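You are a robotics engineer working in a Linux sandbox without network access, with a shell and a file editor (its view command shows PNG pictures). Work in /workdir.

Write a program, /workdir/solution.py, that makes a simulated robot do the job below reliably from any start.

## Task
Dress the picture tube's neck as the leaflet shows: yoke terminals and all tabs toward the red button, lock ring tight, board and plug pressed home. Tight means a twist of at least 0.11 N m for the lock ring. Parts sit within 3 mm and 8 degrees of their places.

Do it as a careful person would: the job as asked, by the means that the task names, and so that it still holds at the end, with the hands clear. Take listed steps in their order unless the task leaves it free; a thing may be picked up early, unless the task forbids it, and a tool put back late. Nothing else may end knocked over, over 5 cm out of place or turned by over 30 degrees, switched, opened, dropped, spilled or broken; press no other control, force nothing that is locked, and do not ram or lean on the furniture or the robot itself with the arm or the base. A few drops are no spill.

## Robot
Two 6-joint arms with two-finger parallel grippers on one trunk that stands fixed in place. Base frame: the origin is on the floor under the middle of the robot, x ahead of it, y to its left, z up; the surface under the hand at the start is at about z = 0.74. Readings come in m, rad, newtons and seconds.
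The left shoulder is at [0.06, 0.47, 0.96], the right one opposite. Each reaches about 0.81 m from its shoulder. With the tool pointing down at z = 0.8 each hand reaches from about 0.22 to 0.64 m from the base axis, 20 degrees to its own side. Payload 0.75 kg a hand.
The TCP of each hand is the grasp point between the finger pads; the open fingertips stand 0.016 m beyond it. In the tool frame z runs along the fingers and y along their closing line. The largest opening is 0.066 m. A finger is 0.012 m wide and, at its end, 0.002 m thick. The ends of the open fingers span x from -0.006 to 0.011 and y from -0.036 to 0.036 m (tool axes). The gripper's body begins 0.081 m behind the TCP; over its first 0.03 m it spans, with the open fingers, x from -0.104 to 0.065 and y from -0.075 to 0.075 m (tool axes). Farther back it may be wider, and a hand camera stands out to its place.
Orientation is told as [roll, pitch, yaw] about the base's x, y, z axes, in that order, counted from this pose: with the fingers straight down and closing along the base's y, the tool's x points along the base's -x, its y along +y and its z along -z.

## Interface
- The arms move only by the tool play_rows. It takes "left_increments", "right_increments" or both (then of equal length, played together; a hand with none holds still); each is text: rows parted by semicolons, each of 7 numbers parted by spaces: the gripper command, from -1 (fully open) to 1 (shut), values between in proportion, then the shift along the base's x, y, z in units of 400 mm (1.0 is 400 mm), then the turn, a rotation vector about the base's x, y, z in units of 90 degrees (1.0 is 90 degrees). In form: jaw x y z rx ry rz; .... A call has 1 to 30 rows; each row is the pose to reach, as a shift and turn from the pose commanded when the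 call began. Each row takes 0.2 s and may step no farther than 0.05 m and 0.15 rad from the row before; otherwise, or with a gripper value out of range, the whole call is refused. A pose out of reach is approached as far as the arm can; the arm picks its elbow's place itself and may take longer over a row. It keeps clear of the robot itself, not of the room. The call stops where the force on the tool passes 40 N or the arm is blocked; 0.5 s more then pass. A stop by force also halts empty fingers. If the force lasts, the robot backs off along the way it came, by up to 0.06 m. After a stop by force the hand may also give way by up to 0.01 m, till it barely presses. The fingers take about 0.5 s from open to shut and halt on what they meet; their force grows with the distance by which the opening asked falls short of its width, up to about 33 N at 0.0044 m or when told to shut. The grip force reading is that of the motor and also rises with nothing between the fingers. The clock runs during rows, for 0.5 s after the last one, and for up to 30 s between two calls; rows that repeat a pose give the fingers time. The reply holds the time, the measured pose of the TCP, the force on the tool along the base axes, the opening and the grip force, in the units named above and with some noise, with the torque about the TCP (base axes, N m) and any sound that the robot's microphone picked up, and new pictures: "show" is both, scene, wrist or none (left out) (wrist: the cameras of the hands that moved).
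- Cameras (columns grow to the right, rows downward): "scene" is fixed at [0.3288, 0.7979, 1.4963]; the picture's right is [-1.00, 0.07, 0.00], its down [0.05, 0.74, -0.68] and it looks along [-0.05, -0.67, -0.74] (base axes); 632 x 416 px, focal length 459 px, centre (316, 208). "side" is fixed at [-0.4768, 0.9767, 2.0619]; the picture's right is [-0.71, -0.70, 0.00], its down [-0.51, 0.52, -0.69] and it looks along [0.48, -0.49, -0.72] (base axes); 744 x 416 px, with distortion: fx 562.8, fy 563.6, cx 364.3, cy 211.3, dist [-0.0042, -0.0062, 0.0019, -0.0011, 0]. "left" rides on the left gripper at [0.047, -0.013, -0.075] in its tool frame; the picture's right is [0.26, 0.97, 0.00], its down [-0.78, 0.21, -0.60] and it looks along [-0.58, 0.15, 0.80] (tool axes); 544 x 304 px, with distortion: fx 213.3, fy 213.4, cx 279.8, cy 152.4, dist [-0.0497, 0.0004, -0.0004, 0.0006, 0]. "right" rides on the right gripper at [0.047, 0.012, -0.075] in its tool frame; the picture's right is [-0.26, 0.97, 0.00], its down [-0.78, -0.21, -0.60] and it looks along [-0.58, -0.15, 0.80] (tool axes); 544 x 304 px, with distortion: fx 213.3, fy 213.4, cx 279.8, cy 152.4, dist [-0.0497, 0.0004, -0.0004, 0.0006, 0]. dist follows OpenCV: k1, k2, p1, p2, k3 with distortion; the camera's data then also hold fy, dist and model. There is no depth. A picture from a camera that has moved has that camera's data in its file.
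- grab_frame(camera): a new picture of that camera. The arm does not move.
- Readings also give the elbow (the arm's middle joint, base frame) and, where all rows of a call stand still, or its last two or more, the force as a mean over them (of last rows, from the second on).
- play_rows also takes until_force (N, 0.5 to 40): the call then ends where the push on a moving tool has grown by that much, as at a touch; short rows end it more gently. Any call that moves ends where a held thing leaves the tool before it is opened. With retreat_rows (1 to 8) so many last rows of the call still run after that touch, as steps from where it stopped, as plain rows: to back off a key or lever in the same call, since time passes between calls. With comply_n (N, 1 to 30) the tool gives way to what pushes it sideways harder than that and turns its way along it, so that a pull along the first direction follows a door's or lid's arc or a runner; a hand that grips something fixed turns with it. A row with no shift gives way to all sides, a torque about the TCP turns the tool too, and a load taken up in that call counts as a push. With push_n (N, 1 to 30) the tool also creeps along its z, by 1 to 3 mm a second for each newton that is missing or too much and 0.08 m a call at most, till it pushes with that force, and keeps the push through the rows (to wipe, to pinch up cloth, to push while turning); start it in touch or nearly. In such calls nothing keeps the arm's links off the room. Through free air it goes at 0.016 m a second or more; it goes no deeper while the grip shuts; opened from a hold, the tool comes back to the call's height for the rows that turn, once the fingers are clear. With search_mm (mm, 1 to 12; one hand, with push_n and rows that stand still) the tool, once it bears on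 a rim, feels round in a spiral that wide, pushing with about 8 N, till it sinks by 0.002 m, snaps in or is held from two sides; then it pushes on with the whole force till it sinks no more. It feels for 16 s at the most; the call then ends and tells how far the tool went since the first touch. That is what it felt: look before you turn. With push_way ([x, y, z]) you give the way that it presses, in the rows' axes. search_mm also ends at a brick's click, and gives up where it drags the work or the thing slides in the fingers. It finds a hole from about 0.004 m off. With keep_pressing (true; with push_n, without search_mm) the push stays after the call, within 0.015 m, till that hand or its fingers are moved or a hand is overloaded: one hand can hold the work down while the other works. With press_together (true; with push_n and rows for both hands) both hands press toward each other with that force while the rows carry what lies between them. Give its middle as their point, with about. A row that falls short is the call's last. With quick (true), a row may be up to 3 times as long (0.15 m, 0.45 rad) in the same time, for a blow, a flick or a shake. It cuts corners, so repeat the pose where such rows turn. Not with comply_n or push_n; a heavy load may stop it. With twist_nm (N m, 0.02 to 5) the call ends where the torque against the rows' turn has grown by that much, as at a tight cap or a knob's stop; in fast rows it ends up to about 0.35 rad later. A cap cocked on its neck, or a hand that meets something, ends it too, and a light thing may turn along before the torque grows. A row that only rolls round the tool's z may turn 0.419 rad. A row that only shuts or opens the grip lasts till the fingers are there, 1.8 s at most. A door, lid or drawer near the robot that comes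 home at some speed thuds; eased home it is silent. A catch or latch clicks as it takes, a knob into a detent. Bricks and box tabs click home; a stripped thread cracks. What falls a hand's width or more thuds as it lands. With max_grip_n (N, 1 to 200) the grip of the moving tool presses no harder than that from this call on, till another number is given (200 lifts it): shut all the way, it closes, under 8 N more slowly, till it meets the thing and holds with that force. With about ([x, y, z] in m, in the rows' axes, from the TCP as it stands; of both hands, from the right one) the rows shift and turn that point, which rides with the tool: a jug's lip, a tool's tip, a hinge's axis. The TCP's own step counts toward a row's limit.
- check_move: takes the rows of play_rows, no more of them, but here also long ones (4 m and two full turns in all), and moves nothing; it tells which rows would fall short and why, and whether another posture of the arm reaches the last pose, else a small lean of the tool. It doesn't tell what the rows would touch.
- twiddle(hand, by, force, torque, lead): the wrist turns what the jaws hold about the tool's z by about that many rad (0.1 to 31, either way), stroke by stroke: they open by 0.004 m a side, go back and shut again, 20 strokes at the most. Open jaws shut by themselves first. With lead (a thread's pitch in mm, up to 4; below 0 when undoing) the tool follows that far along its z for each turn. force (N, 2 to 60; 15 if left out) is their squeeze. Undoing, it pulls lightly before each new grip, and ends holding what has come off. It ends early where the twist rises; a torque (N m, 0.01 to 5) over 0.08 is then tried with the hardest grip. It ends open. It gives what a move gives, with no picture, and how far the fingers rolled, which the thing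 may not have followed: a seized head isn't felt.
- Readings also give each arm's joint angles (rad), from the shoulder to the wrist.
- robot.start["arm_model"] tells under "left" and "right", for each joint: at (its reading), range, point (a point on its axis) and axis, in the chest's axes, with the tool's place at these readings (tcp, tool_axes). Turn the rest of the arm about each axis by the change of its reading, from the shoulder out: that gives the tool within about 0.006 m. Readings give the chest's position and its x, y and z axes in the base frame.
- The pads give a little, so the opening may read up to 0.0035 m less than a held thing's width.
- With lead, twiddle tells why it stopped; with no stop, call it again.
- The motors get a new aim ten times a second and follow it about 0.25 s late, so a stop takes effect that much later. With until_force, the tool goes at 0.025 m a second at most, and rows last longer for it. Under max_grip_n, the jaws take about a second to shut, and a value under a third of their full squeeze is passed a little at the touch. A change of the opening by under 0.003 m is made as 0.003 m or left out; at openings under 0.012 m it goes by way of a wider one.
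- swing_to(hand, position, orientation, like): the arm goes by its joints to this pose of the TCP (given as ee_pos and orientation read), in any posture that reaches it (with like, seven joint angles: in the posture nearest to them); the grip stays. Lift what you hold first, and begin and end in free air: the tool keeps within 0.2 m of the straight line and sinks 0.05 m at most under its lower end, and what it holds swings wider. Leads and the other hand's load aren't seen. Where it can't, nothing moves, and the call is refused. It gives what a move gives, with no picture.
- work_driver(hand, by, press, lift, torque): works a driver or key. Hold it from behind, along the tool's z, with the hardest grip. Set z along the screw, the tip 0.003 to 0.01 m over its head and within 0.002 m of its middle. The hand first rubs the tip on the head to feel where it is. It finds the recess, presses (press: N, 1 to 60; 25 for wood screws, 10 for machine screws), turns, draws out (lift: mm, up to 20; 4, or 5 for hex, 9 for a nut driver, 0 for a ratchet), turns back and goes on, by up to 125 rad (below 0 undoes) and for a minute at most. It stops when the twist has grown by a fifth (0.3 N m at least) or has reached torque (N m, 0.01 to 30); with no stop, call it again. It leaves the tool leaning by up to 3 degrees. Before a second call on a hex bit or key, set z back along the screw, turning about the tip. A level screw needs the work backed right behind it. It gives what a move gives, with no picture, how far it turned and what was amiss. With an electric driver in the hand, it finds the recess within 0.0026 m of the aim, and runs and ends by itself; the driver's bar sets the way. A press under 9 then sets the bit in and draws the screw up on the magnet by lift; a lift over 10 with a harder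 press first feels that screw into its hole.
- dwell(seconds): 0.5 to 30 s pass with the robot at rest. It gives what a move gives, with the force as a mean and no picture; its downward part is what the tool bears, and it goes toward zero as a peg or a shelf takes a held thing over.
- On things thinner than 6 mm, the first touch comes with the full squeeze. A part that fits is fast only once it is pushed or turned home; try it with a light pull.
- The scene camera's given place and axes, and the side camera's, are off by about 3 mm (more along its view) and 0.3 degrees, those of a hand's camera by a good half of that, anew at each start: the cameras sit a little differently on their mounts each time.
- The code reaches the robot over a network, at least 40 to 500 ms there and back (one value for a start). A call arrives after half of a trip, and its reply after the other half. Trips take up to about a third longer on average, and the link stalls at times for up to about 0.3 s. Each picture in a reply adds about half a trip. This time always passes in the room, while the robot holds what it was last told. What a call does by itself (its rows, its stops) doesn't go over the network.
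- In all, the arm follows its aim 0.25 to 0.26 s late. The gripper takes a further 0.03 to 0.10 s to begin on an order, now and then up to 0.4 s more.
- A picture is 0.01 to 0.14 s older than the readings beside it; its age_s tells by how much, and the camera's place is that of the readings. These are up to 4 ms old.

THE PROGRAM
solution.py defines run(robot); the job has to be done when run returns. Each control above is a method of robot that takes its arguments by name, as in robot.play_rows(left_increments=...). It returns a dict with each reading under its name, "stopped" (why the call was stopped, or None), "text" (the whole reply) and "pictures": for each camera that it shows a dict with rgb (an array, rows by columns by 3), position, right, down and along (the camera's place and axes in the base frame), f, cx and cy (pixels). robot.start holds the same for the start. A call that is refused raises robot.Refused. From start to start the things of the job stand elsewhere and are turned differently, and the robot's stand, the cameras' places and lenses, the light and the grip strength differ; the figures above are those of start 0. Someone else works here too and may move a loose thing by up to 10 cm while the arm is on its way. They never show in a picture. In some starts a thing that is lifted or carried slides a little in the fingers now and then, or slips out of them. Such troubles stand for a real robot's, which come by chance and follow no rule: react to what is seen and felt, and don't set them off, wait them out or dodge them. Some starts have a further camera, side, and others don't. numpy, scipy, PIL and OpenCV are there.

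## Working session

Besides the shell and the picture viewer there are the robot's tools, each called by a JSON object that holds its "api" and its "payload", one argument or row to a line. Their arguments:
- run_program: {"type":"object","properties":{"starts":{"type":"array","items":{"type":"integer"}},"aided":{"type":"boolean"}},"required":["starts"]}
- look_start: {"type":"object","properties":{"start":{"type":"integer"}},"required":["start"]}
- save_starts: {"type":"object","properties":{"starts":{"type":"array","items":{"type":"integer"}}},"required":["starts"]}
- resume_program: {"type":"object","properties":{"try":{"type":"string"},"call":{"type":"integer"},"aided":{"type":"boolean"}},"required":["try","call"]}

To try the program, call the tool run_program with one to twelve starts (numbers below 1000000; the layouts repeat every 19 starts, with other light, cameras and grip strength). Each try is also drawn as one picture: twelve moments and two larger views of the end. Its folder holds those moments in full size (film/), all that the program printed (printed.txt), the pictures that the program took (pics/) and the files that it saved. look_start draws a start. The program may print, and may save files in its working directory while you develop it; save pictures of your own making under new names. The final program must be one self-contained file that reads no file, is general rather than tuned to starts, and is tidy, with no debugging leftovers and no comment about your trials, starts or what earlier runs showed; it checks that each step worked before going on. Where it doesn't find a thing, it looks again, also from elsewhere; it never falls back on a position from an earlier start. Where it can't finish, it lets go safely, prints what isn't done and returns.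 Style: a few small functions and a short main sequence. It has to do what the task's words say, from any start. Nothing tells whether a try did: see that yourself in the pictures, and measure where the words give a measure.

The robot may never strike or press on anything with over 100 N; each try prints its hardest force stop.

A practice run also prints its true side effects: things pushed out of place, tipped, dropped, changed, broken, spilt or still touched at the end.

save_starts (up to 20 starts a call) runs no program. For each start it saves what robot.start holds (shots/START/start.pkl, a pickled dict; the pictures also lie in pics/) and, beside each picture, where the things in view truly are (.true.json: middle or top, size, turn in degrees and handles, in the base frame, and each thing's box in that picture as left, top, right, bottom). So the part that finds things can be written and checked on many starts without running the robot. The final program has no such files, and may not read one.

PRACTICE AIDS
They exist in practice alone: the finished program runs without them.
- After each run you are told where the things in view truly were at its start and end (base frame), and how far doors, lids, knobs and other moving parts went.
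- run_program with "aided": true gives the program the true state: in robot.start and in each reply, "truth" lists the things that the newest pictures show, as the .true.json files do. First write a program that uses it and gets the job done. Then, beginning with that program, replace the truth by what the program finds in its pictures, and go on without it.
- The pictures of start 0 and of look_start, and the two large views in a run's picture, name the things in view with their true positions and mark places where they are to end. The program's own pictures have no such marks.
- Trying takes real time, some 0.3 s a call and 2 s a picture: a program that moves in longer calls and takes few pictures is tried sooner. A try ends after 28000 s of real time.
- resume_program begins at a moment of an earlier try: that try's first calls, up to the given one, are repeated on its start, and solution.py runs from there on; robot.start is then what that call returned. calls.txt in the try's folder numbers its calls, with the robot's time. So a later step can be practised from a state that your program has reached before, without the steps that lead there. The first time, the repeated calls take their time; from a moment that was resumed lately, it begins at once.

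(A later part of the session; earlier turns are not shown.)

```bash
cd /workdir; wc -l src/*.py dev/*.py tools/*; ls runs | tail -20
```

```text
   115 src/10_geom.py
   166 src/15_shapes.py
   223 src/20_arm.py
   223 src/30_vision.py
    90 src/40_map.py
   157 src/50_bench.py
   160 src/55_ways.py
   238 src/60_hold.py
   111 src/65_seat.py
    37 dev/base0.py
    14 dev/c1.py
    30 dev/d1.py
    19 dev/e1.py
    33 dev/e2.py
    23 dev/e3.py
    39 dev/e4.py
    31 dev/k2.py
    19 dev/kin.py
    46 dev/m1.py
    18 dev/m2.py
    27 dev/m3.py
    18 dev/m4.py
     7 dev/m5.py
    17 dev/r1.py
    40 dev/rec.py
    13 dev/s1.py
    62 dev/vis0.py
     3 dev/x1.py
    25 dev/x2.py
     3 tools/build.sh
    38 tools/bundle.py
    19 tools/col.py
     7 tools/crop.py
     9 tools/d1.py
    25 tools/dim.py
    55 tools/dims.py
    18 tools/fg.py
    29 tools/fr.py
    27 tools/fr2.py
    10 tools/g1.py
    10 tools/g2.py
    17 tools/ik1.py
    16 tools/l7.py
    76 tools/lib.py
    15 tools/m2a.py
    20 tools/mont.py
    14 tools/p1.py
    23 tools/p2.py
    54 tools/pose.py
     6 tools/q1.py
    15 tools/q2.py
    16 tools/q3.py
    38 tools/t1.py
    65 tools/t2.py
    14 tools/t3.py
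    34 tools/t4.py
    16 tools/t5.py
    14 tools/t6.py
    14 tools/t7.py
    14 tools/tube.py
    19 tools/vt.py
    10 tools/w1.py
    10 tools/w2.py
  2774 total
013_start4
014_start0
014_start4
015_start4
016_start0
016_start4
017_start4
018_start4
019_start0
019_start3
019_start4
020_start0
021_start0
022_start0
022_start4
023_start4
024_start0
025_start1
025_start4
026_start4
```

```bash
cd /workdir; cat src/0*.py 2>/dev/null; cat src/10_geom.py src/15_shapes.py src/20_arm.py
```

```text
import functools
import itertools
from dataclasses import dataclass, field

import cv2
import numpy as np
from scipy import ndimage
from scipy.spatial import ConvexHull
from scipy.spatial.transform import Rotation

MM = 0.001
DEG = np.pi / 180
X, Y, Z = np.eye(3)
SKEW = np.array([np.cross(np.eye(3), axis).ravel() for axis in (X, Y, Z)])
inverse = np.linalg.inv


class Trouble(Exception):
    """A step did not work out."""


# ---------------------------------------------------------------- geometry
# Poses are 4 x 4 matrices. Most helpers also take whole stacks of their arguments.

def length(vector):
    return np.sqrt(np.square(vector).sum(-1))


def unit(vector):
    return vector / (length(vector)[..., None] + 1e-12)


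def wrap(angle, period=2 * np.pi):
    return (angle + period / 2) % period - period / 2


def ramp(value, zero, one):
    return np.clip((value - zero) / (one - zero), 0, 1)


def rot(vector):
    """Rotation matrix of a rotation vector."""
    vector = np.asarray(vector, float)
    angle = length(vector)[..., None, None] + 1e-12
    skew = (vector @ SKEW).reshape(*vector.shape, 3) / angle
    return np.eye(3) + np.sin(angle) * skew + (1 - np.cos(angle)) * skew @ skew


def turn(axis, angle):
    return rot(np.multiply.outer(angle, axis))


def frame(origin=(0, 0, 0), axes=np.eye(3)):
    pose = np.zeros(np.broadcast_shapes(np.shape(origin)[:-1], np.shape(axes)[:-2]) + (4, 4))
    pose[..., :3, :3], pose[..., :3, 3], pose[..., 3, 3] = axes, origin, 1
    return pose


def spot(pose):
    return pose[..., :3, 3]


def upright(origin, yaw=0.0):
    return frame(origin, turn(Z, yaw))


def apply(pose, points):
    return points @ np.swapaxes(pose[..., :3, :3], -1, -2) + spot(pose)[..., None, :]


def shifted(pose, shift):
    return frame(spot(pose) + shift, pose[..., :3, :3])


def nudge(change):
    """The pose given by six numbers: a shift and a rotation vector."""
    return frame(change[..., :3], rot(change[..., 3:6]))


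def offset(a, b):
    """The six numbers that lead from pose a to pose b, in a's axes."""
    step = inverse(a) @ b
    turned = Rotation.from_matrix(step[..., :3, :3].reshape(-1, 3, 3)).as_rotvec()
    return np.concatenate([spot(step), turned.reshape(spot(step).shape)], -1)


def gap(a, b):
    """Distance and angle between two poses."""
    step = offset(a, b)
    return length(step[..., :3]), length(step[..., 3:])


def heading(pose):
    return np.arctan2(pose[..., 1, 0], pose[..., 0, 0])


def angle_between(a, b):
    return np.arccos(np.clip((a * b).sum(-1), -1, 1))


def slant(pose):
    """Angle between a pose's z axis and the vertical."""
    return angle_between(pose[..., :3, 2], Z)


def hand_axes(yaw, lean=0.0):
    """Tool axes with the fingers down, then leant so that they point along the yaw."""
    return turn(Z, yaw) @ turn(Y, np.pi - lean)


def linearise(function, count):
    """Value and derivatives at zero of a function of count numbers."""
    values = function(np.eye(count + 1, count, -1) * 1e-5)
    return values[0], np.moveaxis(values[1:] - values[0], 0, -1) / 1e-5


# ---------------------------------------------------------------- shapes (sizes in millimetres)

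class Pipe:
    """An upright cylinder, hollow if it has a bore. Edges are measured only where their rounding is given."""

    def __init__(self, colour, radius, bore, heights, rounding=None):
        self.colour, self.rounding = colour, rounding
        self.radius, self.bore = radius * MM, bore * MM
        self.low, self.high = np.array(heights) * MM
        self.points = np.concatenate([self.circle(self.radius, z, 6 * MM)
                                      for z in np.linspace(self.low, self.high, 2 + int((self.high - self.low) / 0.015))])

    @staticmethod
    def circle(radius, z, spacing):
        angles = np.linspace(0, 2 * np.pi, int(2 * np.pi * radius / spacing) + 4, endpoint=False)
        return np.column_stack([radius * np.cos(angles), radius * np.sin(angles), np.full(len(angles), z)])

    @staticmethod
    def within(radius, origin, rays):
        a, b = np.square(rays[:, :2]).sum(1) + 1e-12, rays[:, :2] @ origin[:2]
        square = b * b - a * (origin[:2] @ origin[:2] - radius ** 2)
        root = np.where(square > 0, np.sqrt(abs(square)), -np.inf)
        return (-b - root) / a, (-b + root) / a

    def hit(self, origin, rays):
        """How far along each ray the solid begins."""
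        ends = np.array([[self.low - origin[2]], [self.high - origin[2]]]) / (rays[:, 2] + 1e-12)
        enter, leave = self.within(self.radius, origin, rays)
        near, far = np.maximum(ends.min(0), enter), np.minimum(ends.max(0), leave)
        if self.bore:
            enter, leave = self.within(self.bore, origin, rays)
            near = np.where((enter < near) & (near < leave), leave, near)
        return np.where((0 < near) & (near < far), near, np.inf)

    def distance(self, points):
        r = length(points[:, :2])
        across = np.maximum(r - self.radius, self.bore - r if self.bore else -1)
        along = np.maximum(self.low - points[:, 2], points[:, 2] - self.high)
        return np.where((across > 0) & (along > 0), np.hypot(across, along), np.maximum(across, along))

    def edges(self, eye, spacing):
        """Points on the rims and on the outline as seen from eye, each with the edge's direction."""
        for radius, z in itertools.product({self.radius, self.bore} - {0}, (self.low, self.high)):
            points = self.circle(radius, z, spacing)
            yield points, unit(np.cross(Z, points))
        if length(eye[:2]) > self.radius:
            heights = np.arange(self.low + spacing, self.high - spacing, spacing)
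            for side in (-1, 1):
                angle = np.arctan2(eye[1], eye[0]) + side * np.arccos(self.radius / length(eye[:2]))
                yield turn(Z, angle)[:, 0] * self.radius + np.outer(heights, Z), np.tile(Z, (len(heights), 1))


class Block:
    """A box, or a tapered one if its far end has other sides."""

    def __init__(self, colour, xs, ys, heights, rounding=None, far=None, spacing=12):
        self.colour, self.rounding = colour, rounding
        self.low, self.high = np.array(sorted(heights)) * MM
        ends = zip(((xs, ys), far or (xs, ys)), heights)
        self.corners = np.array([[[(x, y, z) for y in end[1]] for x in end[0]] for end, z in ends]) * MM
        self.planes = np.unique(ConvexHull(self.corners.reshape(-1, 3)).equations.round(9), axis=0)
        points = self.corners
        for axis in range(3):
            count = min(2 + int(length(np.diff(self.corners, axis=axis)).max() / MM / spacing), 12)
            points = np.linspace(points.take(0, axis), points.take(1, axis), count, axis=axis)
        points = points.reshape(-1, 3)
        self.points = points[self.distance(points) > -0.1 * MM]

    def hit(self, origin, rays):
        """How far along each ray the solid begins."""
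        rate = self.planes[:, :3] @ rays.T + 1e-12
        crossing = -(self.planes @ np.append(origin, 1))[:, None] / rate
        near, far = np.where(rate < 0, crossing, 0).max(0), np.where(rate > 0, crossing, np.inf).min(0)
        return np.where((0 < near) & (near < far), near, np.inf)

    def distance(self, points):
        return (self.planes[:, :3] @ points.T + self.planes[:, 3:]).max(0)

    def edges(self, eye, spacing):
        """Points on the edges, each with the edge's direction."""
        for axis in range(3):
            for a, b in zip(*(self.corners.take(end, axis).reshape(4, 3) for end in (0, 1))):
                points = np.linspace(a, b, 2 + int(length(b - a) / spacing))[1:-1]
                yield points, np.tile(unit(b - a), (len(points), 1))


class Shape:
    """Solids that belong together. The origin is under the middle; tabs and terminals point along x."""

    def __init__(self, *solids, period=2 * np.pi, level=None):
        self.solids, self.period = solids, period
        self.points = np.concatenate([solid.points for solid in solids])
        self.height = self.points[:, 2].max()
        self.level = self.height if level is None else level * MM
        self.size = length(self.points).max()
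        self.radius = length(self.points[:, :2]).max()
        self.colours = sorted({solid.colour for solid in solids} - {"any"})

    def distance(self, pose, points):
        local = apply(inverse(pose), points)
        return np.min([solid.distance(local) for solid in self.solids], axis=0)


def cast(rays, placed):
    """Depth and colour of what rays from the origin meet first among (shape, pose) pairs."""
    depth, colour = np.full(len(rays), np.inf), np.full(len(rays), "any", "U8")
    for shape, pose in placed:
        origin, local = spot(inverse(pose)), rays @ pose[:3, :3]
        for solid in shape.solids:
            hit = solid.hit(origin, local)
            nearer = hit < depth
            depth[nearer], colour[nearer] = hit[nearer], solid.colour
    return depth, colour


def plus_minus(*halves):
    return [(-half, half) for half in halves]


def magnet(colour):
    return Shape(Pipe(colour, 23, 15.3, (0, 4), 1.6), Block(colour, (21, 33), (-5, 5), (0.5, 3.1), 1.2))


@functools.cache
def finger_pair(opening, margin):
    inner = opening / 2 - margin
    return Shape(*(Block("any", (-2 - margin, 8 + margin), (side * inner, side * (inner + 2 + 2 * margin)),
                         (16 + margin, -56), far=((-33 - margin, 34 + margin), (side * (inner + 5), side * (inner + 29))),
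                         spacing=7) for side in (-1, 1)))


def fingers(opening, margin=0):
    """The fingers in the tool frame."""
    return finger_pair(round(opening / MM), margin)


ROUND = 0.0
SHAPES = {
    "cushion": Shape(Pipe("black", 28, 19.3, (0, 6), 3), period=ROUND),
    "yoke": Shape(Pipe("cream", 15.1, 11.2, (38, 86.2), 4), Pipe("cream", 23, 11.2, (33.7, 38), 1),
                  Block("cream", (22.5, 33), (-10.7, 10.7), (11.3, 29.8), 0.5),
                  Pipe("copper", 27.5, 0, (0, 9)), Pipe("copper", 24.5, 0, (9, 21)), Pipe("any", 21.5, 0, (21, 34)),
                  level=45),
    "red ring": magnet("red"), "blue ring": magnet("blue"), "yellow ring": magnet("yellow"),
    "spacer": Shape(Pipe("grey", 21, 15.3, (0, 3), 1.4), period=ROUND),
    "lock ring": Shape(Pipe("white", 21, 15.2, (10.5, 12), 1.4), Pipe("any", 21, 15.2, (0, 10.5)), period=ROUND),
    "board": Shape(Block("green", *plus_minus(23, 23), (13, 14.8), 0.5),
                   Block("dark", *plus_minus(6, 10), (14.8, 24.7), 1.5),
                   Block("any", *plus_minus(8, 10), (0, 13)), period=np.pi, level=15),
    "plug": Shape(Block("orange", *plus_minus(6, 10), (0, 16), 1.2),
                  *(Block("brass", (-1.2, 1.2), (y - 1.2, y + 1.2), (-8, 0)) for y in (-5, 5)), period=np.pi, level=8),
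    "tube": Shape(Block("wood", *plus_minus(76, 92), (2, 8), 4), Block("felt", *plus_minus(71, 87), (0, 9)),
                  Block("slate", *plus_minus(52, 68), (8, 28), far=plus_minus(65, 82)),
                  Block("slate", *plus_minus(65, 82), (28, 68), far=plus_minus(28, 28)),
                  Block("red", (40, 53), (-7, 7), (50, 59)),
                  Pipe("glass", 30, 0, (68.5, 69.7), 0), Pipe("glass", 15, 0, (69.7, 80)),
                  Pipe("glass", 11.5, 0, (69.7, 174), 5), Block("dark", *plus_minus(4.9, 7.1), (174, 185), 2), level=10),
}
REST = Shape(Block("any", *plus_minus(29, 6.5), (-8, 0)))
PLATFORM = Shape(Block("any", (-300, 195), (-800, 800), (700, 835), spacing=999))
LEAFLET = Shape(Block("any", (128, 335), (-215, 215), (0, 270), far=((320, 335), (-215, 215)), spacing=999))
JOB_BOARD = Shape(Block("any", (-200, 330), (-360, 360), (-20, 0), spacing=999))
HAND = Shape(Block("any", (-26, 26), (-79, 79), (-96, -74)), Block("any", (37, 58), (-22, 22), (-88, -66)),
             Block("any", (-42, 24), (-36, 36), (-135, -82)), Block("any", (-116, -42), (-36, 36), (-138, -94)),
             Pipe("any", 44, 0, (-230, -135)))

# ---------------------------------------------------------------- the arms

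JOINTS = [0, 1, 3, 4, 5, 6]
OPEN = 0.066
FINGERTIP = np.array([3, 0, 16]) * MM
# Spread of the reading errors: joint zeros, sag of three joints, base shift, camera mount.
ERROR_SPREAD = np.array([12, 15, 15, 40, 50, 40, 8, 6, 3, 12, 12, 12, 1.5, 1.5, 1.5, 3, 3, 3]) * MM
# Torque (N m) on each joint from the upper arm, the forearm and the hand when they stick out level.
GRAVITY = np.array([[0, 6.9, 0, 0, 0, 0], [0, 4.1, 4.1, 0, 0, 0], [0, 0.8, 0.8, 0, 0.8, 0]])
FRICTION = np.array([4, 2, 2, 2.3, 2.5, 6.5]) * MM
SCATTER = np.array([1.2, 1.6, 1.6, 1.2, 1.2, 3]) * MM
NEGLIGIBLE = np.array([0.8, 0.8, 1, 1.5, 1.5, 4]) * MM


def camera_pose(picture):
    axes = np.column_stack([picture["right"], picture["down"], picture["along"]])
    return frame(picture["position"], Rotation.from_matrix(axes).as_matrix())


class Kinematics:
    """Where one arm is at given joint readings, allowing for the errors of those readings."""

    def __init__(self, start, name):
        model = start["arm_model"][name]
        points = np.array(model["point"])[JOINTS]
        upper = points[2] - points[1]
        self.name, self.side = name, np.sign(model["axis"][0][2])
        self.shoulder = points[1] + start["chest position"]
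        self.upper, self.fore, self.hand = length(np.array([upper, points[4] - points[2], model["tcp"] - points[4]]))
        self.crank = np.arctan2(upper @ turn(Z, self.side * model["at"][0])[:, 0], upper[2]) - model["at"][1]
        self.limits = np.array(model["range"])[JOINTS].T
        self.errors = np.zeros(len(ERROR_SPREAD))
        tool = self.forward(np.array(start[name + "_joint angles"])[JOINTS])
        self.mount = inverse(tool) @ camera_pose(start["pictures"][name])

    def links(self, q):
        """Elbow, wrist and tool axes at joint angles q."""
        q = np.moveaxis(q, -1, 0)
        swivel = turn(Z, self.side * q[0])
        elbow = self.shoulder + self.upper * (swivel @ turn(Y, q[1] + self.crank))[..., 2]
        forearm = swivel @ turn(Y, q[1] + q[2])
        axes = forearm @ turn(Z, self.side * q[3]) @ turn(Y, q[4]) @ turn(Z, self.side * q[5])
        return elbow, elbow + self.fore * forearm[..., 2], axes

    def forward(self, q):
        _, wrist, axes = self.links(q)
        return frame(wrist + self.hand * axes[..., 2], axes)

    def backward(self, pose, roll):
        """Joint angles for a tool pose, with the elbow up and the forearm's roll nearest to the given one."""
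        w = np.moveaxis(spot(pose) - self.hand * pose[..., :3, 2] - self.shoulder, -1, 0)
        cosine = (np.square(w).sum(0) - self.upper ** 2 - self.fore ** 2) / (2 * self.upper * self.fore)
        bend, bearing = np.arccos(np.clip(cosine, -1, 1)), np.arctan2(w[1], w[0])
        rise = np.arctan2(np.hypot(w[0], w[1]), w[2]) - np.arctan2(self.fore * np.sin(bend), self.upper + self.fore * cosine)
        m = turn(Y, -rise - bend) @ turn(Z, -bearing) @ pose[..., :3, :3]
        flip = np.where(np.cos(self.side * np.arctan2(m[..., 1, 2], m[..., 0, 2]) - roll) < 0, -1, 1)
        return np.stack([self.side * bearing, rise - self.crank, bend + self.crank,
                         self.side * np.arctan2(flip * m[..., 1, 2], flip * m[..., 0, 2]),
                         flip * np.arccos(np.clip(m[..., 2, 2], -1, 1)),
                         self.side * np.arctan2(flip * m[..., 2, 1], -flip * m[..., 2, 0])], -1)

    def levers(self, q):
        """How far the upper arm, the forearm and the hand stick out, as shares of their lengths."""
        return np.sin(q @ np.array([[0, 0, 0], [1, 1, 1], [0, 1, 1], [0, 0, 0], [0, 0, 1], [0, 0, 0]]) + self.crank * X)

    def offsets(self, q, errors):
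        return errors[..., :6] + (errors[..., 6:9] * self.levers(q)) @ np.eye(6)[[1, 2, 4]]

    def tool_at(self, q, errors=None):
        """Where the tool truly is when the joints read q."""
        errors = self.errors if errors is None else errors
        return shifted(self.forward(q + self.offsets(q, errors)), errors[..., 9:12])

    def camera_at(self, q, errors=None):
        errors = self.errors if errors is None else errors
        return self.tool_at(q, errors) @ self.mount @ nudge(errors[..., 12:])

    def joints_for(self, pose, roll=0.0):
        """The readings at which the tool is truly at the pose."""
        q = self.backward(shifted(pose, -self.errors[9:12]), roll)
        return q - self.offsets(q - self.errors[:6], self.errors)

    def room(self, q):
        """How far (rad) joint angles are from their limits and from a stretched elbow."""
        limits = np.minimum(q - self.limits[0], self.limits[1] - q).min(-1)
        return np.minimum(limits, (q[..., 2] - self.crank - 0.16) / 2)


class Arm(Kinematics):
    """One arm in motion. It aims past its goal by the sag and the friction of its joints, and learns both."""

    def __init__(self, robot, name):
        super().__init__(robot.start, name)
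        self.robot, self.jaw = robot, -1.0
        self.read(robot.start)
        self.aim, self.looks, self.tints = self.q, [], []
        self.lag, self.friction = np.zeros(6), FRICTION.copy()
        self.held, self.grip = None, None

    @property
    def pose(self):
        return self.tool_at(self.q)

    @property
    def eye(self):
        """The camera's pose in the tool frame."""
        return self.mount @ nudge(self.errors[12:])

    def read(self, reply):
        self.reply = reply
        self.q = np.array(reply[self.name + "_joint angles"])[JOINTS]
        self.width = reply[self.name + "_gripper_width"]
        return not reply["stopped"]

    def aims(self, q, way):
        """What to command so that joints which move this way (1, -1, or 0 at rest) come to q."""
        load = self.levers(q) @ GRAVITY
        return q + self.lag - 2.7 * MM * load + way * (self.friction + 1.35 * MM * abs(load))

    def play(self, aims, **options):
        start, poses = self.forward(self.aim), self.forward(np.array(aims))
        turns = Rotation.from_matrix(poses[:, :3, :3] @ start[:3, :3].T).as_rotvec()
        rows = np.column_stack([np.full(len(poses), self.jaw), (spot(poses) - spot(start)) / 0.4, turns / (np.pi / 2)])
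        text = ";".join(" ".join(f"{value:.6f}" for value in row) for row in rows)
        self.aim = aims[-1]
        if self.read(self.robot.play_rows(**{self.name + "_increments": text}, **options)):
            return True
        self.aim = self.q
        return False

    def swing(self, q):
        """Go by the joints, through free air. Rows can do that too, but not by way of a straight wrist."""
        aim = self.aims(q, np.sign(q - self.q) * (abs(q - self.q) > 0.02))
        pose = self.forward(aim)
        angles = Rotation.from_matrix(pose[:3, :3] @ hand_axes(0).T).as_euler("xyz")
        try:
            reply = self.robot.swing_to(hand=self.name, position=spot(pose).tolist(), orientation=angles.tolist(),
                                        like=np.insert(aim, 2, 0).tolist())
        except self.robot.Refused:
            if min(self.q[4] * np.sign(q[4]), abs(q[4])) < 0.2:
                raise Trouble(f"the {self.name} arm cannot swing on from here") from None
            path = np.linspace(self.q, q, 3 + int(abs(q - self.q).sum() / 0.07))[1:]
            return all(self.follow(part) for part in np.array_split(path, 1 + len(path) // 26))
        self.aim = aim
        return self.read(reply)

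    def line(self, goal, step):
        """Joint readings along the straight way to a pose."""
        change = offset(self.pose, goal)
        count = min(int(max(length(change[:3]) / step, length(change[3:]) / 0.05)) + 1, 26)
        path = self.joints_for(self.pose @ nudge(np.linspace(change / count, change, count)), self.q[3])
        path += np.round((self.q - path[0]) / (2 * np.pi)) * 2 * np.pi
        if self.room(path).min() < -0.04 or abs(np.diff(path, axis=0, prepend=[self.q])).max() > 0.5:
            raise Trouble(f"the {self.name} arm cannot go straight on from here")
        return path

    def go(self, goal, step=10 * MM, **options):
        """Go straight to a pose."""
        return self.follow(self.line(goal, step), **options)

    def follow(self, path, free=True, **options):
        """Go by way of these joint readings. In free air the joints are then eased, so that they do not creep on."""
        last, way, aims = self.q, np.zeros(6), []
        for q in path:
            moved = abs(q - last) > NEGLIGIBLE
            way, last = np.where(moved, np.sign(q - last), way), np.where(moved, q, last)
            aims.append(self.aims(last, way))
        if not self.play(aims + aims[-1:] * 2 + [self.aims(last, 0)] * free, **options):
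            return False
        if free:
            short = np.clip(last - self.q, -12 * MM, 12 * MM) * abs(way)
            self.lag += 0.5 * short
            self.friction = np.clip(self.friction + 0.15 * short * way, FRICTION - 2 * MM, FRICTION + 5 * MM)
        return True

    def settle(self, goal, within=0.7 * MM):
        """Go to a pose and correct till the readings agree with it."""
        for attempt in range(8):
            distance, angle = gap(self.pose, goal)
            if max(distance, angle * 0.06) < within * (1 + attempt / 8):
                return
            if not self.go(goal):
                raise Trouble(f"the {self.name} arm was stopped: {self.reply['stopped']}")
        if gap(self.pose, goal)[0] > within + 3 * MM:
            raise Trouble(f"the {self.name} arm does not get to its place")

    def trim(self, goal, tolerance, **options):
        """Bring the held part nearer to a pose. A joint that moves also scatters, so only those move that it pays to."""
        def plan(moving):
            step = -np.linalg.lstsq(np.vstack([slopes * moving, 10 * np.eye(6)]), np.append(errors, np.zeros(6)), rcond=None)[0]
            return np.square(errors + slopes @ step).sum() + np.square(slopes * moving * SCATTER).sum(), step

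        errors, slopes = linearise(lambda step: offset(goal, self.tool_at(self.q + step) @ self.grip) / tolerance, 6)
        step = min(map(plan, np.array(list(itertools.product((0, 1), repeat=6)))), key=lambda found: found[0])[1]
        self.wanted = self.q + step  # dev
        return self.follow([self.q + step / 2, self.q + step], **options)

    def open_to(self, opening, newtons=200):
        self.jaw = float(np.clip(1 - 2 * opening / OPEN, -1, 1))
        self.play([self.aim] * 3, max_grip_n=newtons)

    def refine(self, given):
        """Sharpen the joint readings with a camera pose, which is free of their steps but has a bias of its own."""
        def tools(bias):
            true = frame(spot(cameras) + bias[:, None, :3], rot(bias[:, None, 3:6]) @ cameras[:, :3, :3])
            return true @ inverse(self.mount @ nudge(bias[:, None, 6:]))

        self.looks.append((self.forward(self.q), given))
        read, cameras = np.array(self.looks).swapaxes(0, 1)
        errors, slopes = linearise(lambda bias: offset(read, tools(bias)) * [5, 5, 5, 1, 1, 1], 12)
        bias = -np.linalg.lstsq(np.vstack([slopes.reshape(-1, 12), 0.7 * np.eye(6, 12)]),
                                np.append(errors, np.zeros(6)), rcond=None)[0]
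        self.q = self.q + wrap(self.backward(tools(bias[None])[0, -1], self.q[3]) - self.q)
        self.mount = self.mount @ nudge(bias[6:])

    def look(self):
        """A new picture from the hand's camera, with the fingers marked as hiding what is behind them."""
        picture = self.robot.grab_frame(camera=self.name)["pictures"][self.name]
        self.refine(camera_pose(picture))
        view = View(picture, self)
        view.hide(fingers(self.width, 2), inverse(self.eye))
        return view
```

```bash
cd /workdir; cat src/30_vision.py src/40_map.py
```

```text
# ---------------------------------------------------------------- seeing

# Colours are told by the logarithms of red / green, of green / blue and of the brightness.
# Hues: angle, its spread, least strength. Greys: least and most brightness, least red / green, most strength.
HUES = {"red": (8, 20, 0.6), "orange": (54, 14, 0.8), "yellow": (84, 13, 0.8), "green": (135, 25, 0.5),
        "blue": (-132, 25, 0.42), "wood": (66, 20, 0.4), "brass": (70, 20, 0.45), "copper": (38, 20, 0.3),
        "felt": (115, 30, 0.25)}
GREYS = {"black": (0, 4.25, -0.1, 0.15), "dark": (0, 4.0, -1, 0.3), "slate": (3.4, 4.45, -0.09, 0.15),
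         "grey": (3.9, 5.15, -0.09, 0.15), "glass": (4.35, 6, -0.13, 0.17), "cream": (4.4, 6, -0.07, 0.26),
         "white": (4.4, 6, -0.1, 0.2)}
MAT_COLOUR = np.array([96, 102, 98])
EDGE_NOISE = 0.6


def tones(rgb):
    red, green, blue = np.moveaxis(np.log(rgb + 6), -1, 0)
    return red - green - 0.12, green - blue - 0.12, (red + green + blue) / 3


def likeness(rgb, colour):
    """How well colours match a named one, from 0 to 1."""
    a, b, light = tones(rgb)
    if colour in HUES:
        hue, spread, least = HUES[colour]
        off = abs(wrap(np.arctan2(b, a) - hue * DEG)) / DEG
        return ramp(off, spread * 1.4, spread * 0.7) * ramp(np.hypot(a, b), least * 0.75, least * 1.15)
    if colour in GREYS:
        low, high, warm, most = GREYS[colour]
        bright = ramp(light, 4.3, 5.25) if colour == "white" else ramp(np.minimum(light - low, high - light), -0.15, 0.15)
        return bright * ramp(a, warm - 0.035, warm + 0.035) * ramp(np.hypot(a, b), most + 0.05, most - 0.05)
    return 0 * light


def balanced(rgb, samples):
    """A picture scaled so that the job board has its usual colour. samples: the board's pixels in this camera so far."""
    pixels = rgb[::9, ::9].reshape(-1, 3)
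    a, b, light = tones(pixels)
    samples.append(pixels[(abs(a + 0.21) < 0.11) & (abs(b + 0.11) < 0.12) & (abs(light - 4.65) < 0.45)])
    pixels = np.concatenate(samples[:12])
    return rgb * (MAT_COLOUR / np.median(pixels, 0)).astype(np.float32) if len(pixels) > 50 else rgb


class View:
    """A picture with its lens. Points and poses given to it are in the camera's frame."""

    def __init__(self, picture, arm=None):
        self.arm, self.q = arm, arm and arm.q
        self.pose = arm.camera_at(self.q) if arm else camera_pose(picture)
        self.focal = np.array([picture["f"], picture.get("fy", picture["f"])])
        self.centre = np.array([picture["cx"], picture["cy"]])
        self.lens = picture.get("dist", np.zeros(5))
        rgb = balanced(cv2.GaussianBlur(picture["rgb"].astype(np.float32), (0, 0), 0.7), arm.tints if arm else [])
        self.image = np.dstack([rgb, np.ones(rgb.shape[:2], np.float32)])

    def hide(self, shape, pose):
        """Mark the part of the picture that a shape covers as unseen."""
        rows, columns = self.image.shape[:2]
        flat = (np.stack(np.meshgrid(np.arange(1, columns, 3), np.arange(1, rows, 3)), -1) - self.centre) / self.focal
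        straight = flat
        for _ in range(3):
            straight = flat / (1 + self.lens[0] * np.square(straight).sum(-1, keepdims=True))
        rays = np.dstack([straight, np.ones(flat.shape[:2])])
        free = np.isinf(cast(rays.reshape(-1, 3), [(shape, pose)])[0]).reshape(flat.shape[:2])
        self.image[..., 3] *= cv2.resize(free.astype(np.float32), (columns, rows))

    def project(self, points):
        flat = points[..., :2] / np.maximum(points[..., 2:], MM)
        k1, k2, p1, p2, k3 = self.lens
        r = np.minimum(np.square(flat).sum(-1, keepdims=True), 4)
        scale = 1 + r * (k1 + r * (k2 + r * k3)) + 2 * (flat @ [p2, p1])[..., None]
        return (flat * scale + r * [p2, p1]) * self.focal + self.centre

    def sample(self, pixels):
        """Colours at a grid of pixels, and whether they are seen."""
        values = cv2.remap(self.image, np.clip(pixels, -9, 9999).astype(np.float32), None, cv2.INTER_LINEAR)
        return values[..., :3], values[..., 3] > 0.9


def match(view, shape, guesses, plane, reach):
    """Slide each guess over a plane, up to reach either way: its best score by colours, and its pose there."""
    points = apply(guesses[::3], shape.points).reshape(-1, 3)
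    shadow = points * (spot(plane) @ plane[:3, 2] / (points @ plane[:3, 2]))[:, None]
    half = min(abs(apply(inverse(plane), shadow)).max(), 1.6 * shape.size) + 6 * MM
    cells = 18 if reach > half / 2 else 30
    step, rim, side = half / cells, int(reach / half * cells) + 1, 2 * cells + 1
    ticks = np.arange(-cells - rim, cells + rim + 1) * step
    grid = np.stack(np.meshgrid(ticks, ticks, indexing="ij"), -1) @ plane[:3, :2].T + spot(plane)
    rgb, seen = view.sample(view.project(grid))
    likes = {colour: likeness(rgb, colour) * seen for colour in shape.colours}
    if max(like.sum() for like in likes.values()) < 0.03 * side ** 2:
        return np.zeros(len(guesses)), guesses
    rays = grid[rim:-rim, rim:-rim].reshape(-1, 3)
    colours = np.array([cast(rays, [(shape, guess)])[1] for guess in guesses]).reshape(-1, side, side)
    scores, weights = 0.0, 1e-6
    for colour, like in likes.items():
        inside = colours == colour
        around = ndimage.maximum_filter(inside, (1, *[1 + 2 * (cells // 9)] * 2)) & ~inside
        within, beside = np.split(mean_under(like, seen, np.concatenate([inside, around])), 2, axis=1)
        weight = np.sqrt(inside.sum((1, 2)))
        scores, weights = scores + weight * (within - beside), weights + weight
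    places = np.column_stack(np.divmod(scores.argmax(0), 2 * rim + 1))
    return scores.max(0) / weights, shifted(guesses, (places - rim) * step @ plane[:3, :2].T)


def mean_under(values, seen, masks):
    """Mean of the seen values under each mask, for every place of the mask."""
    masks = masks.astype(np.float32)
    total, count = (np.array([cv2.matchTemplate(image.astype(np.float32), mask, cv2.TM_CCORR).ravel() for mask in masks]).T
                    for image in (values, seen))
    return total / np.maximum(count, 0.7 * masks.sum((1, 2)) + 1e-6)


def expected_edges(view, shape, pose, others):
    """Points of a shape where the colour should change. With each: whether it is on a lower rim, whether on a
    round solid, its pixel, the edge's normal there, and the colours before and after."""
    eye = spot(inverse(pose))
    rows = []
    for solid in (solid for solid in shape.solids if solid.rounding is not None):
        for points, along in solid.edges(eye, max(2.5 * length(eye - shape.level * Z) / view.focal[0], MM)):
            across = unit(np.cross(points - eye, along))
            square = np.where(along[:, 2] > 0.5, abs(across).sum(1) if isinstance(solid, Block) else 1,
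                              abs(across[:, 2]) + length(across[:, :2]))
            rows.append(np.column_stack([points, along, across, solid.rounding * MM * (square - 1),
                                         points[:, 2] < solid.low + 1e-6, np.full(len(points), isinstance(solid, Pipe))]))
    points, along, across, cut, lower, circular = np.hsplit(np.concatenate(rows), [3, 6, 9, 10, 11])
    reach = length(points - eye)
    (deep_a, a), (deep_b, b) = (cast(apply(pose, points + sign * across * reach[:, None] / view.focal[0]),
                                     [(shape, pose), *others]) for sign in (-0.4, 0.4))
    points = points + across * cut * np.clip(30 * (np.minimum(deep_a, 2) - np.minimum(deep_b, 2)), -1, 1)[:, None]
    pixels, ahead, aside = (view.project(apply(pose, points + 0.1 * MM * way)) for way in (0, along, across))
    normals = unit(ahead - pixels)[:, ::-1] * [-1, 1]
    normals *= np.sign(((aside - pixels) * normals).sum(1))[:, None]
    keep = (a != b) & (np.maximum(deep_a, deep_b) > 1 - MM / reach)
    keep &= view.sample(pixels[:, None] + normals[:, None] * np.array([[-3], [3]]))[1].all(1)
    return [values[keep] for values in (points, lower, circular, pixels, normals, a, b)]


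def find_edges(view, pixels, normals, before, after, width):
    """How far along each normal the one colour turns into the other, and whether it does."""
    ticks = np.arange(-width - 3, width + 3.1, 0.5)
    rgb, seen = view.sample(pixels[:, None] + normals[:, None] * ticks[:, None])
    profile = np.zeros(seen.shape)
    for colour in {*before, *after}:
        profile += likeness(rgb, colour) * (1.0 * (before == colour) - (after == colour))[:, None]
    total, middle = np.cumsum(profile, 1), np.arange(6, len(ticks) - 6)
    steps = (total[:, middle - 1] - total[:, middle - 6] - total[:, middle + 5] + total[:, middle]) / 5
    contrast = length(np.log(rgb[:, middle - 3] + 6) - np.log(rgb[:, middle + 3] + 6))
    steps += 0.3 * ramp(contrast, 0.1, 0.7) - 0.15 * abs(ticks[middle]) / width
    steps *= seen[:, middle - 4] & seen[:, middle + 4]
    rough = ticks[middle[steps.argmax(1)]]
    fine = rough
    for _ in range(2):
        rgb = view.sample(pixels[:, None] + normals[:, None] * (fine[:, None] + np.arange(-2.5, 2.6, 0.5))[..., None])[0]
        change = rgb[:, :1] - rgb[:, -1:]
        share = np.clip(((rgb - rgb[:, -1:]) * change).sum(2) / (np.square(change).sum(2) + 1e-6), 0, 1)
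        fine = fine - 2.5 + (share[:, 1:] + share[:, :-1]).sum(1) / 4
    return fine, (steps.max(1) > 0.35) & (abs(fine - rough) < 1.8) & (length(change[:, 0]) > 9)


@dataclass
class Sighting:
    """A pose in a camera's frame. For a nudge of it, base + slope @ nudge is the misfit to the picture."""
    arm: "Arm"
    q: np.ndarray
    pose: np.ndarray
    base: np.ndarray
    slope: np.ndarray
    share: float


def fit(view, shape, guess, spread, pivot, others=(), widths=(5, 3, 2)):
    """Fit a shape's edges to the picture. spread: how far off the guess may be, in the pivot's frame on the shape."""
    state, spread = np.zeros(8), np.append(spread, [0.3, 0.6])

    def placed(change):
        return guess @ pivot @ nudge(change) @ inverse(pivot)

    def misfit(poses, extras):
        """Edges look a little swollen, and dark lower rims a little high: two extra unknowns."""
        local = np.where(circular, points @ turn(Z, heading(inverse(pose) @ poses)), points)
        model = view.project(apply(poses, local + lower * MM * Z * (0.5 + extras[:, 1, None, None])))
        return ((model - pixels) * normals).sum(-1) + extras[:, :1] * outward

    for width in widths:
        pose = placed(state)
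        points, lower, circular, pixels, normals, before, after = expected_edges(view, shape, pose, others)
        if len(points) < 12:
            return None
        shift, found = find_edges(view, pixels, normals, before, after, width)
        if found.sum() < 10:
            return None
        outward = (1.0 * np.isin(before, shape.colours) - np.isin(after, shape.colours))[found]
        pixels = pixels + normals * shift[:, None]
        points, lower, circular, pixels, normals = (v[found] for v in (points, lower, circular, pixels, normals))
        for scale in (width / 2, width / 3, width / 5):
            errors, slopes = linearise(lambda step: misfit(placed(state + step), (state + step)[:, 6:]), 8)
            weights = 1 / np.hypot(1, errors / scale) / EDGE_NOISE
            state -= np.linalg.lstsq(np.vstack([slopes * weights[:, None], np.diag(1 / spread)]),
                                     np.append(errors * weights, state / spread), rcond=None)[0]
    best = placed(state)
    errors, slopes = linearise(lambda step: misfit(best @ nudge(step[:, 2:]), state[6:] + step[:, :2]), 8)
    prior = np.column_stack([np.eye(2, 8), state[6:]]) / spread[6:, None]
    root = np.linalg.qr(np.vstack([np.column_stack([slopes, errors]) * weights[:, None], prior]), "r")[2:8, 2:]
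    return Sighting(view.arm, view.q, best, *blurred(root, best, points.mean(0)), (abs(errors) < 0.9).sum() / len(found))


def blurred(root, pose, middle):
    """Base and slope of a fit, weakened by what the camera's pose and the shape round the middle may be off."""
    ray = middle - spot(inverse(pose))
    doubt = np.diag([(0.15 * MM + 0.001 * length(ray)) ** 2] * 3 + [(0.8 * DEG) ** 2] * 3)
    doubt[:3, :3] += np.outer(ray, ray) * 0.008 ** 2
    slope = np.hstack([root[:, :3], root[:, 3:6] + root[:, :3] @ (middle @ SKEW).reshape(3, 3)])
    root = np.linalg.solve(np.linalg.cholesky(np.eye(6) + slope @ doubt @ slope.T), root)
    return root[:, 6], root[:, :6]


def share_seen(view, shape, pose, others):
    """How much of a shape, posed in the base frame, is near enough, in the picture and not behind other things."""
    points = apply(inverse(view.pose) @ pose, shape.points[::1 + len(shape.points) // 60])
    if view.arm and length(points).min() > 0.38:
        return 0.0
    return np.mean(view.sample(view.project(points)[None])[1][0] & (cast(points, others)[0] > 0.97))

# ---------------------------------------------------------------- where things are

MAT = 0.748
LEVELS = MAT + np.array([0, 8, -8]) * MM  # the job board, the rests on it, the table beside it
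FLAT = np.array([60 * MM, 60 * MM, 0.2 * MM, 0.2 * DEG, 0.2 * DEG, 1.0])
LOOSE = np.array([60 * MM, 60 * MM, 8 * MM, 15 * DEG, 15 * DEG, 1.0])


def lying(name):
    """How a thing lies on a spot at the origin."""
    return frame((-8 * MM, 0, 6 * MM), turn(Y, np.pi / 2)) if name == "plug" else frame()


@dataclass(eq=False)
class Mark:
    """A thing at rest, seen in one picture or more. spread: how far it may be from the expected pose."""
    name: str
    pose: np.ndarray
    expected: np.ndarray
    spread: np.ndarray
    sightings: list = field(default_factory=list)
    votes: np.ndarray = 0.0  # how well the pictures so far agree with each way that it might be turned

    @property
    def shape(self):
        return SHAPES[self.name]

    @property
    def middle(self):
        return spot(self.pose @ frame(self.shape.level * Z))

    def note(self, sighting):
        """Keep a sighting in place of any from the same spot, and only so many in all."""
        kept = [s for s in self.sightings if s.arm is not sighting.arm or abs(s.q - sighting.q).max() > 0.04]
        self.sightings = kept[:8] + kept[8:][-8:] + [sighting]

    def seen_in(self, view):
        return any(sighting.q is view.q for sighting in self.sightings)

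    def lay_flat(self):
        """Take the thing to lie flat from now on, if it nearly does on one of the known levels."""
        foot = self.pose @ inverse(lying(self.name))
        level = LEVELS[abs(LEVELS - foot[2, 3]).argmin()]
        if abs(level - foot[2, 3]) < 3.5 * MM and slant(foot) < 6 * DEG:
            self.expected, self.spread = upright([*foot[:2, 3], level], heading(foot)) @ lying(self.name), FLAT


def level_offset(mark, pose):
    """Like offset, but in level axes whichever way the thing lies."""
    level = frame(spot(mark.expected))
    return offset(level, pose @ inverse(mark.expected) @ level)


def sighting_misfits(arm, pairs):
    """Misfits of (mark, sighting) pairs, and their slopes along the arm's errors and the marks' nudges."""
    marks, seen, base, slope, q = map(np.array, zip(*[(mark.pose, s.pose, s.base, s.slope, s.q) for mark, s in pairs]))

    def misfit(steps):
        cameras = arm.camera_at(q, arm.errors + steps[:, None, 6:])
        return base + (slope @ offset(cameras @ seen, marks @ nudge(steps[:, None]))[..., None])[..., 0]

    return linearise(misfit, 6 + len(arm.errors))


def adjust(arms, marks, rounds=2):
    """Find the poses of the marks and the arms' reading errors that explain all sightings best."""
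    count = len(ERROR_SPREAD)
    slots = {mark: 2 * count + 6 * i + np.arange(6) for i, mark in enumerate(marks)}
    for _ in range(rounds):
        matrix, pull = np.zeros((2 * count + 6 * len(marks),) * 2), np.zeros(2 * count + 6 * len(marks))

        def add(columns, errors, slopes, weight=1.0):
            matrix[np.ix_(columns, columns)] += weight * slopes.T @ slopes
            pull[columns] += weight * slopes.T @ errors

        for mark in marks:
            add(slots[mark], *linearise(lambda step: level_offset(mark, mark.pose @ nudge(step)) / mark.spread, 6))
        for i, arm in enumerate(arms):
            own = i * count + np.arange(count)
            add(own, arm.errors / ERROR_SPREAD, np.diag(1 / ERROR_SPREAD))
            pairs = [(mark, s) for mark in marks for s in mark.sightings if s.arm is arm]
            for (mark, _), errors, slopes in zip(pairs, *sighting_misfits(arm, pairs)) if pairs else ():
                add(np.append(slots[mark], own), errors, slopes, 1 / np.sqrt(1 + errors @ errors / 8))
        step = -np.linalg.solve(matrix, pull)
        for i, arm in enumerate(arms):
            arm.errors = arm.errors + step[i * count:(i + 1) * count]
        for mark in marks:
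            mark.pose = mark.pose @ nudge(step[slots[mark]] * [1, 1, 1, 1, 1, mark.shape.period != ROUND])
```

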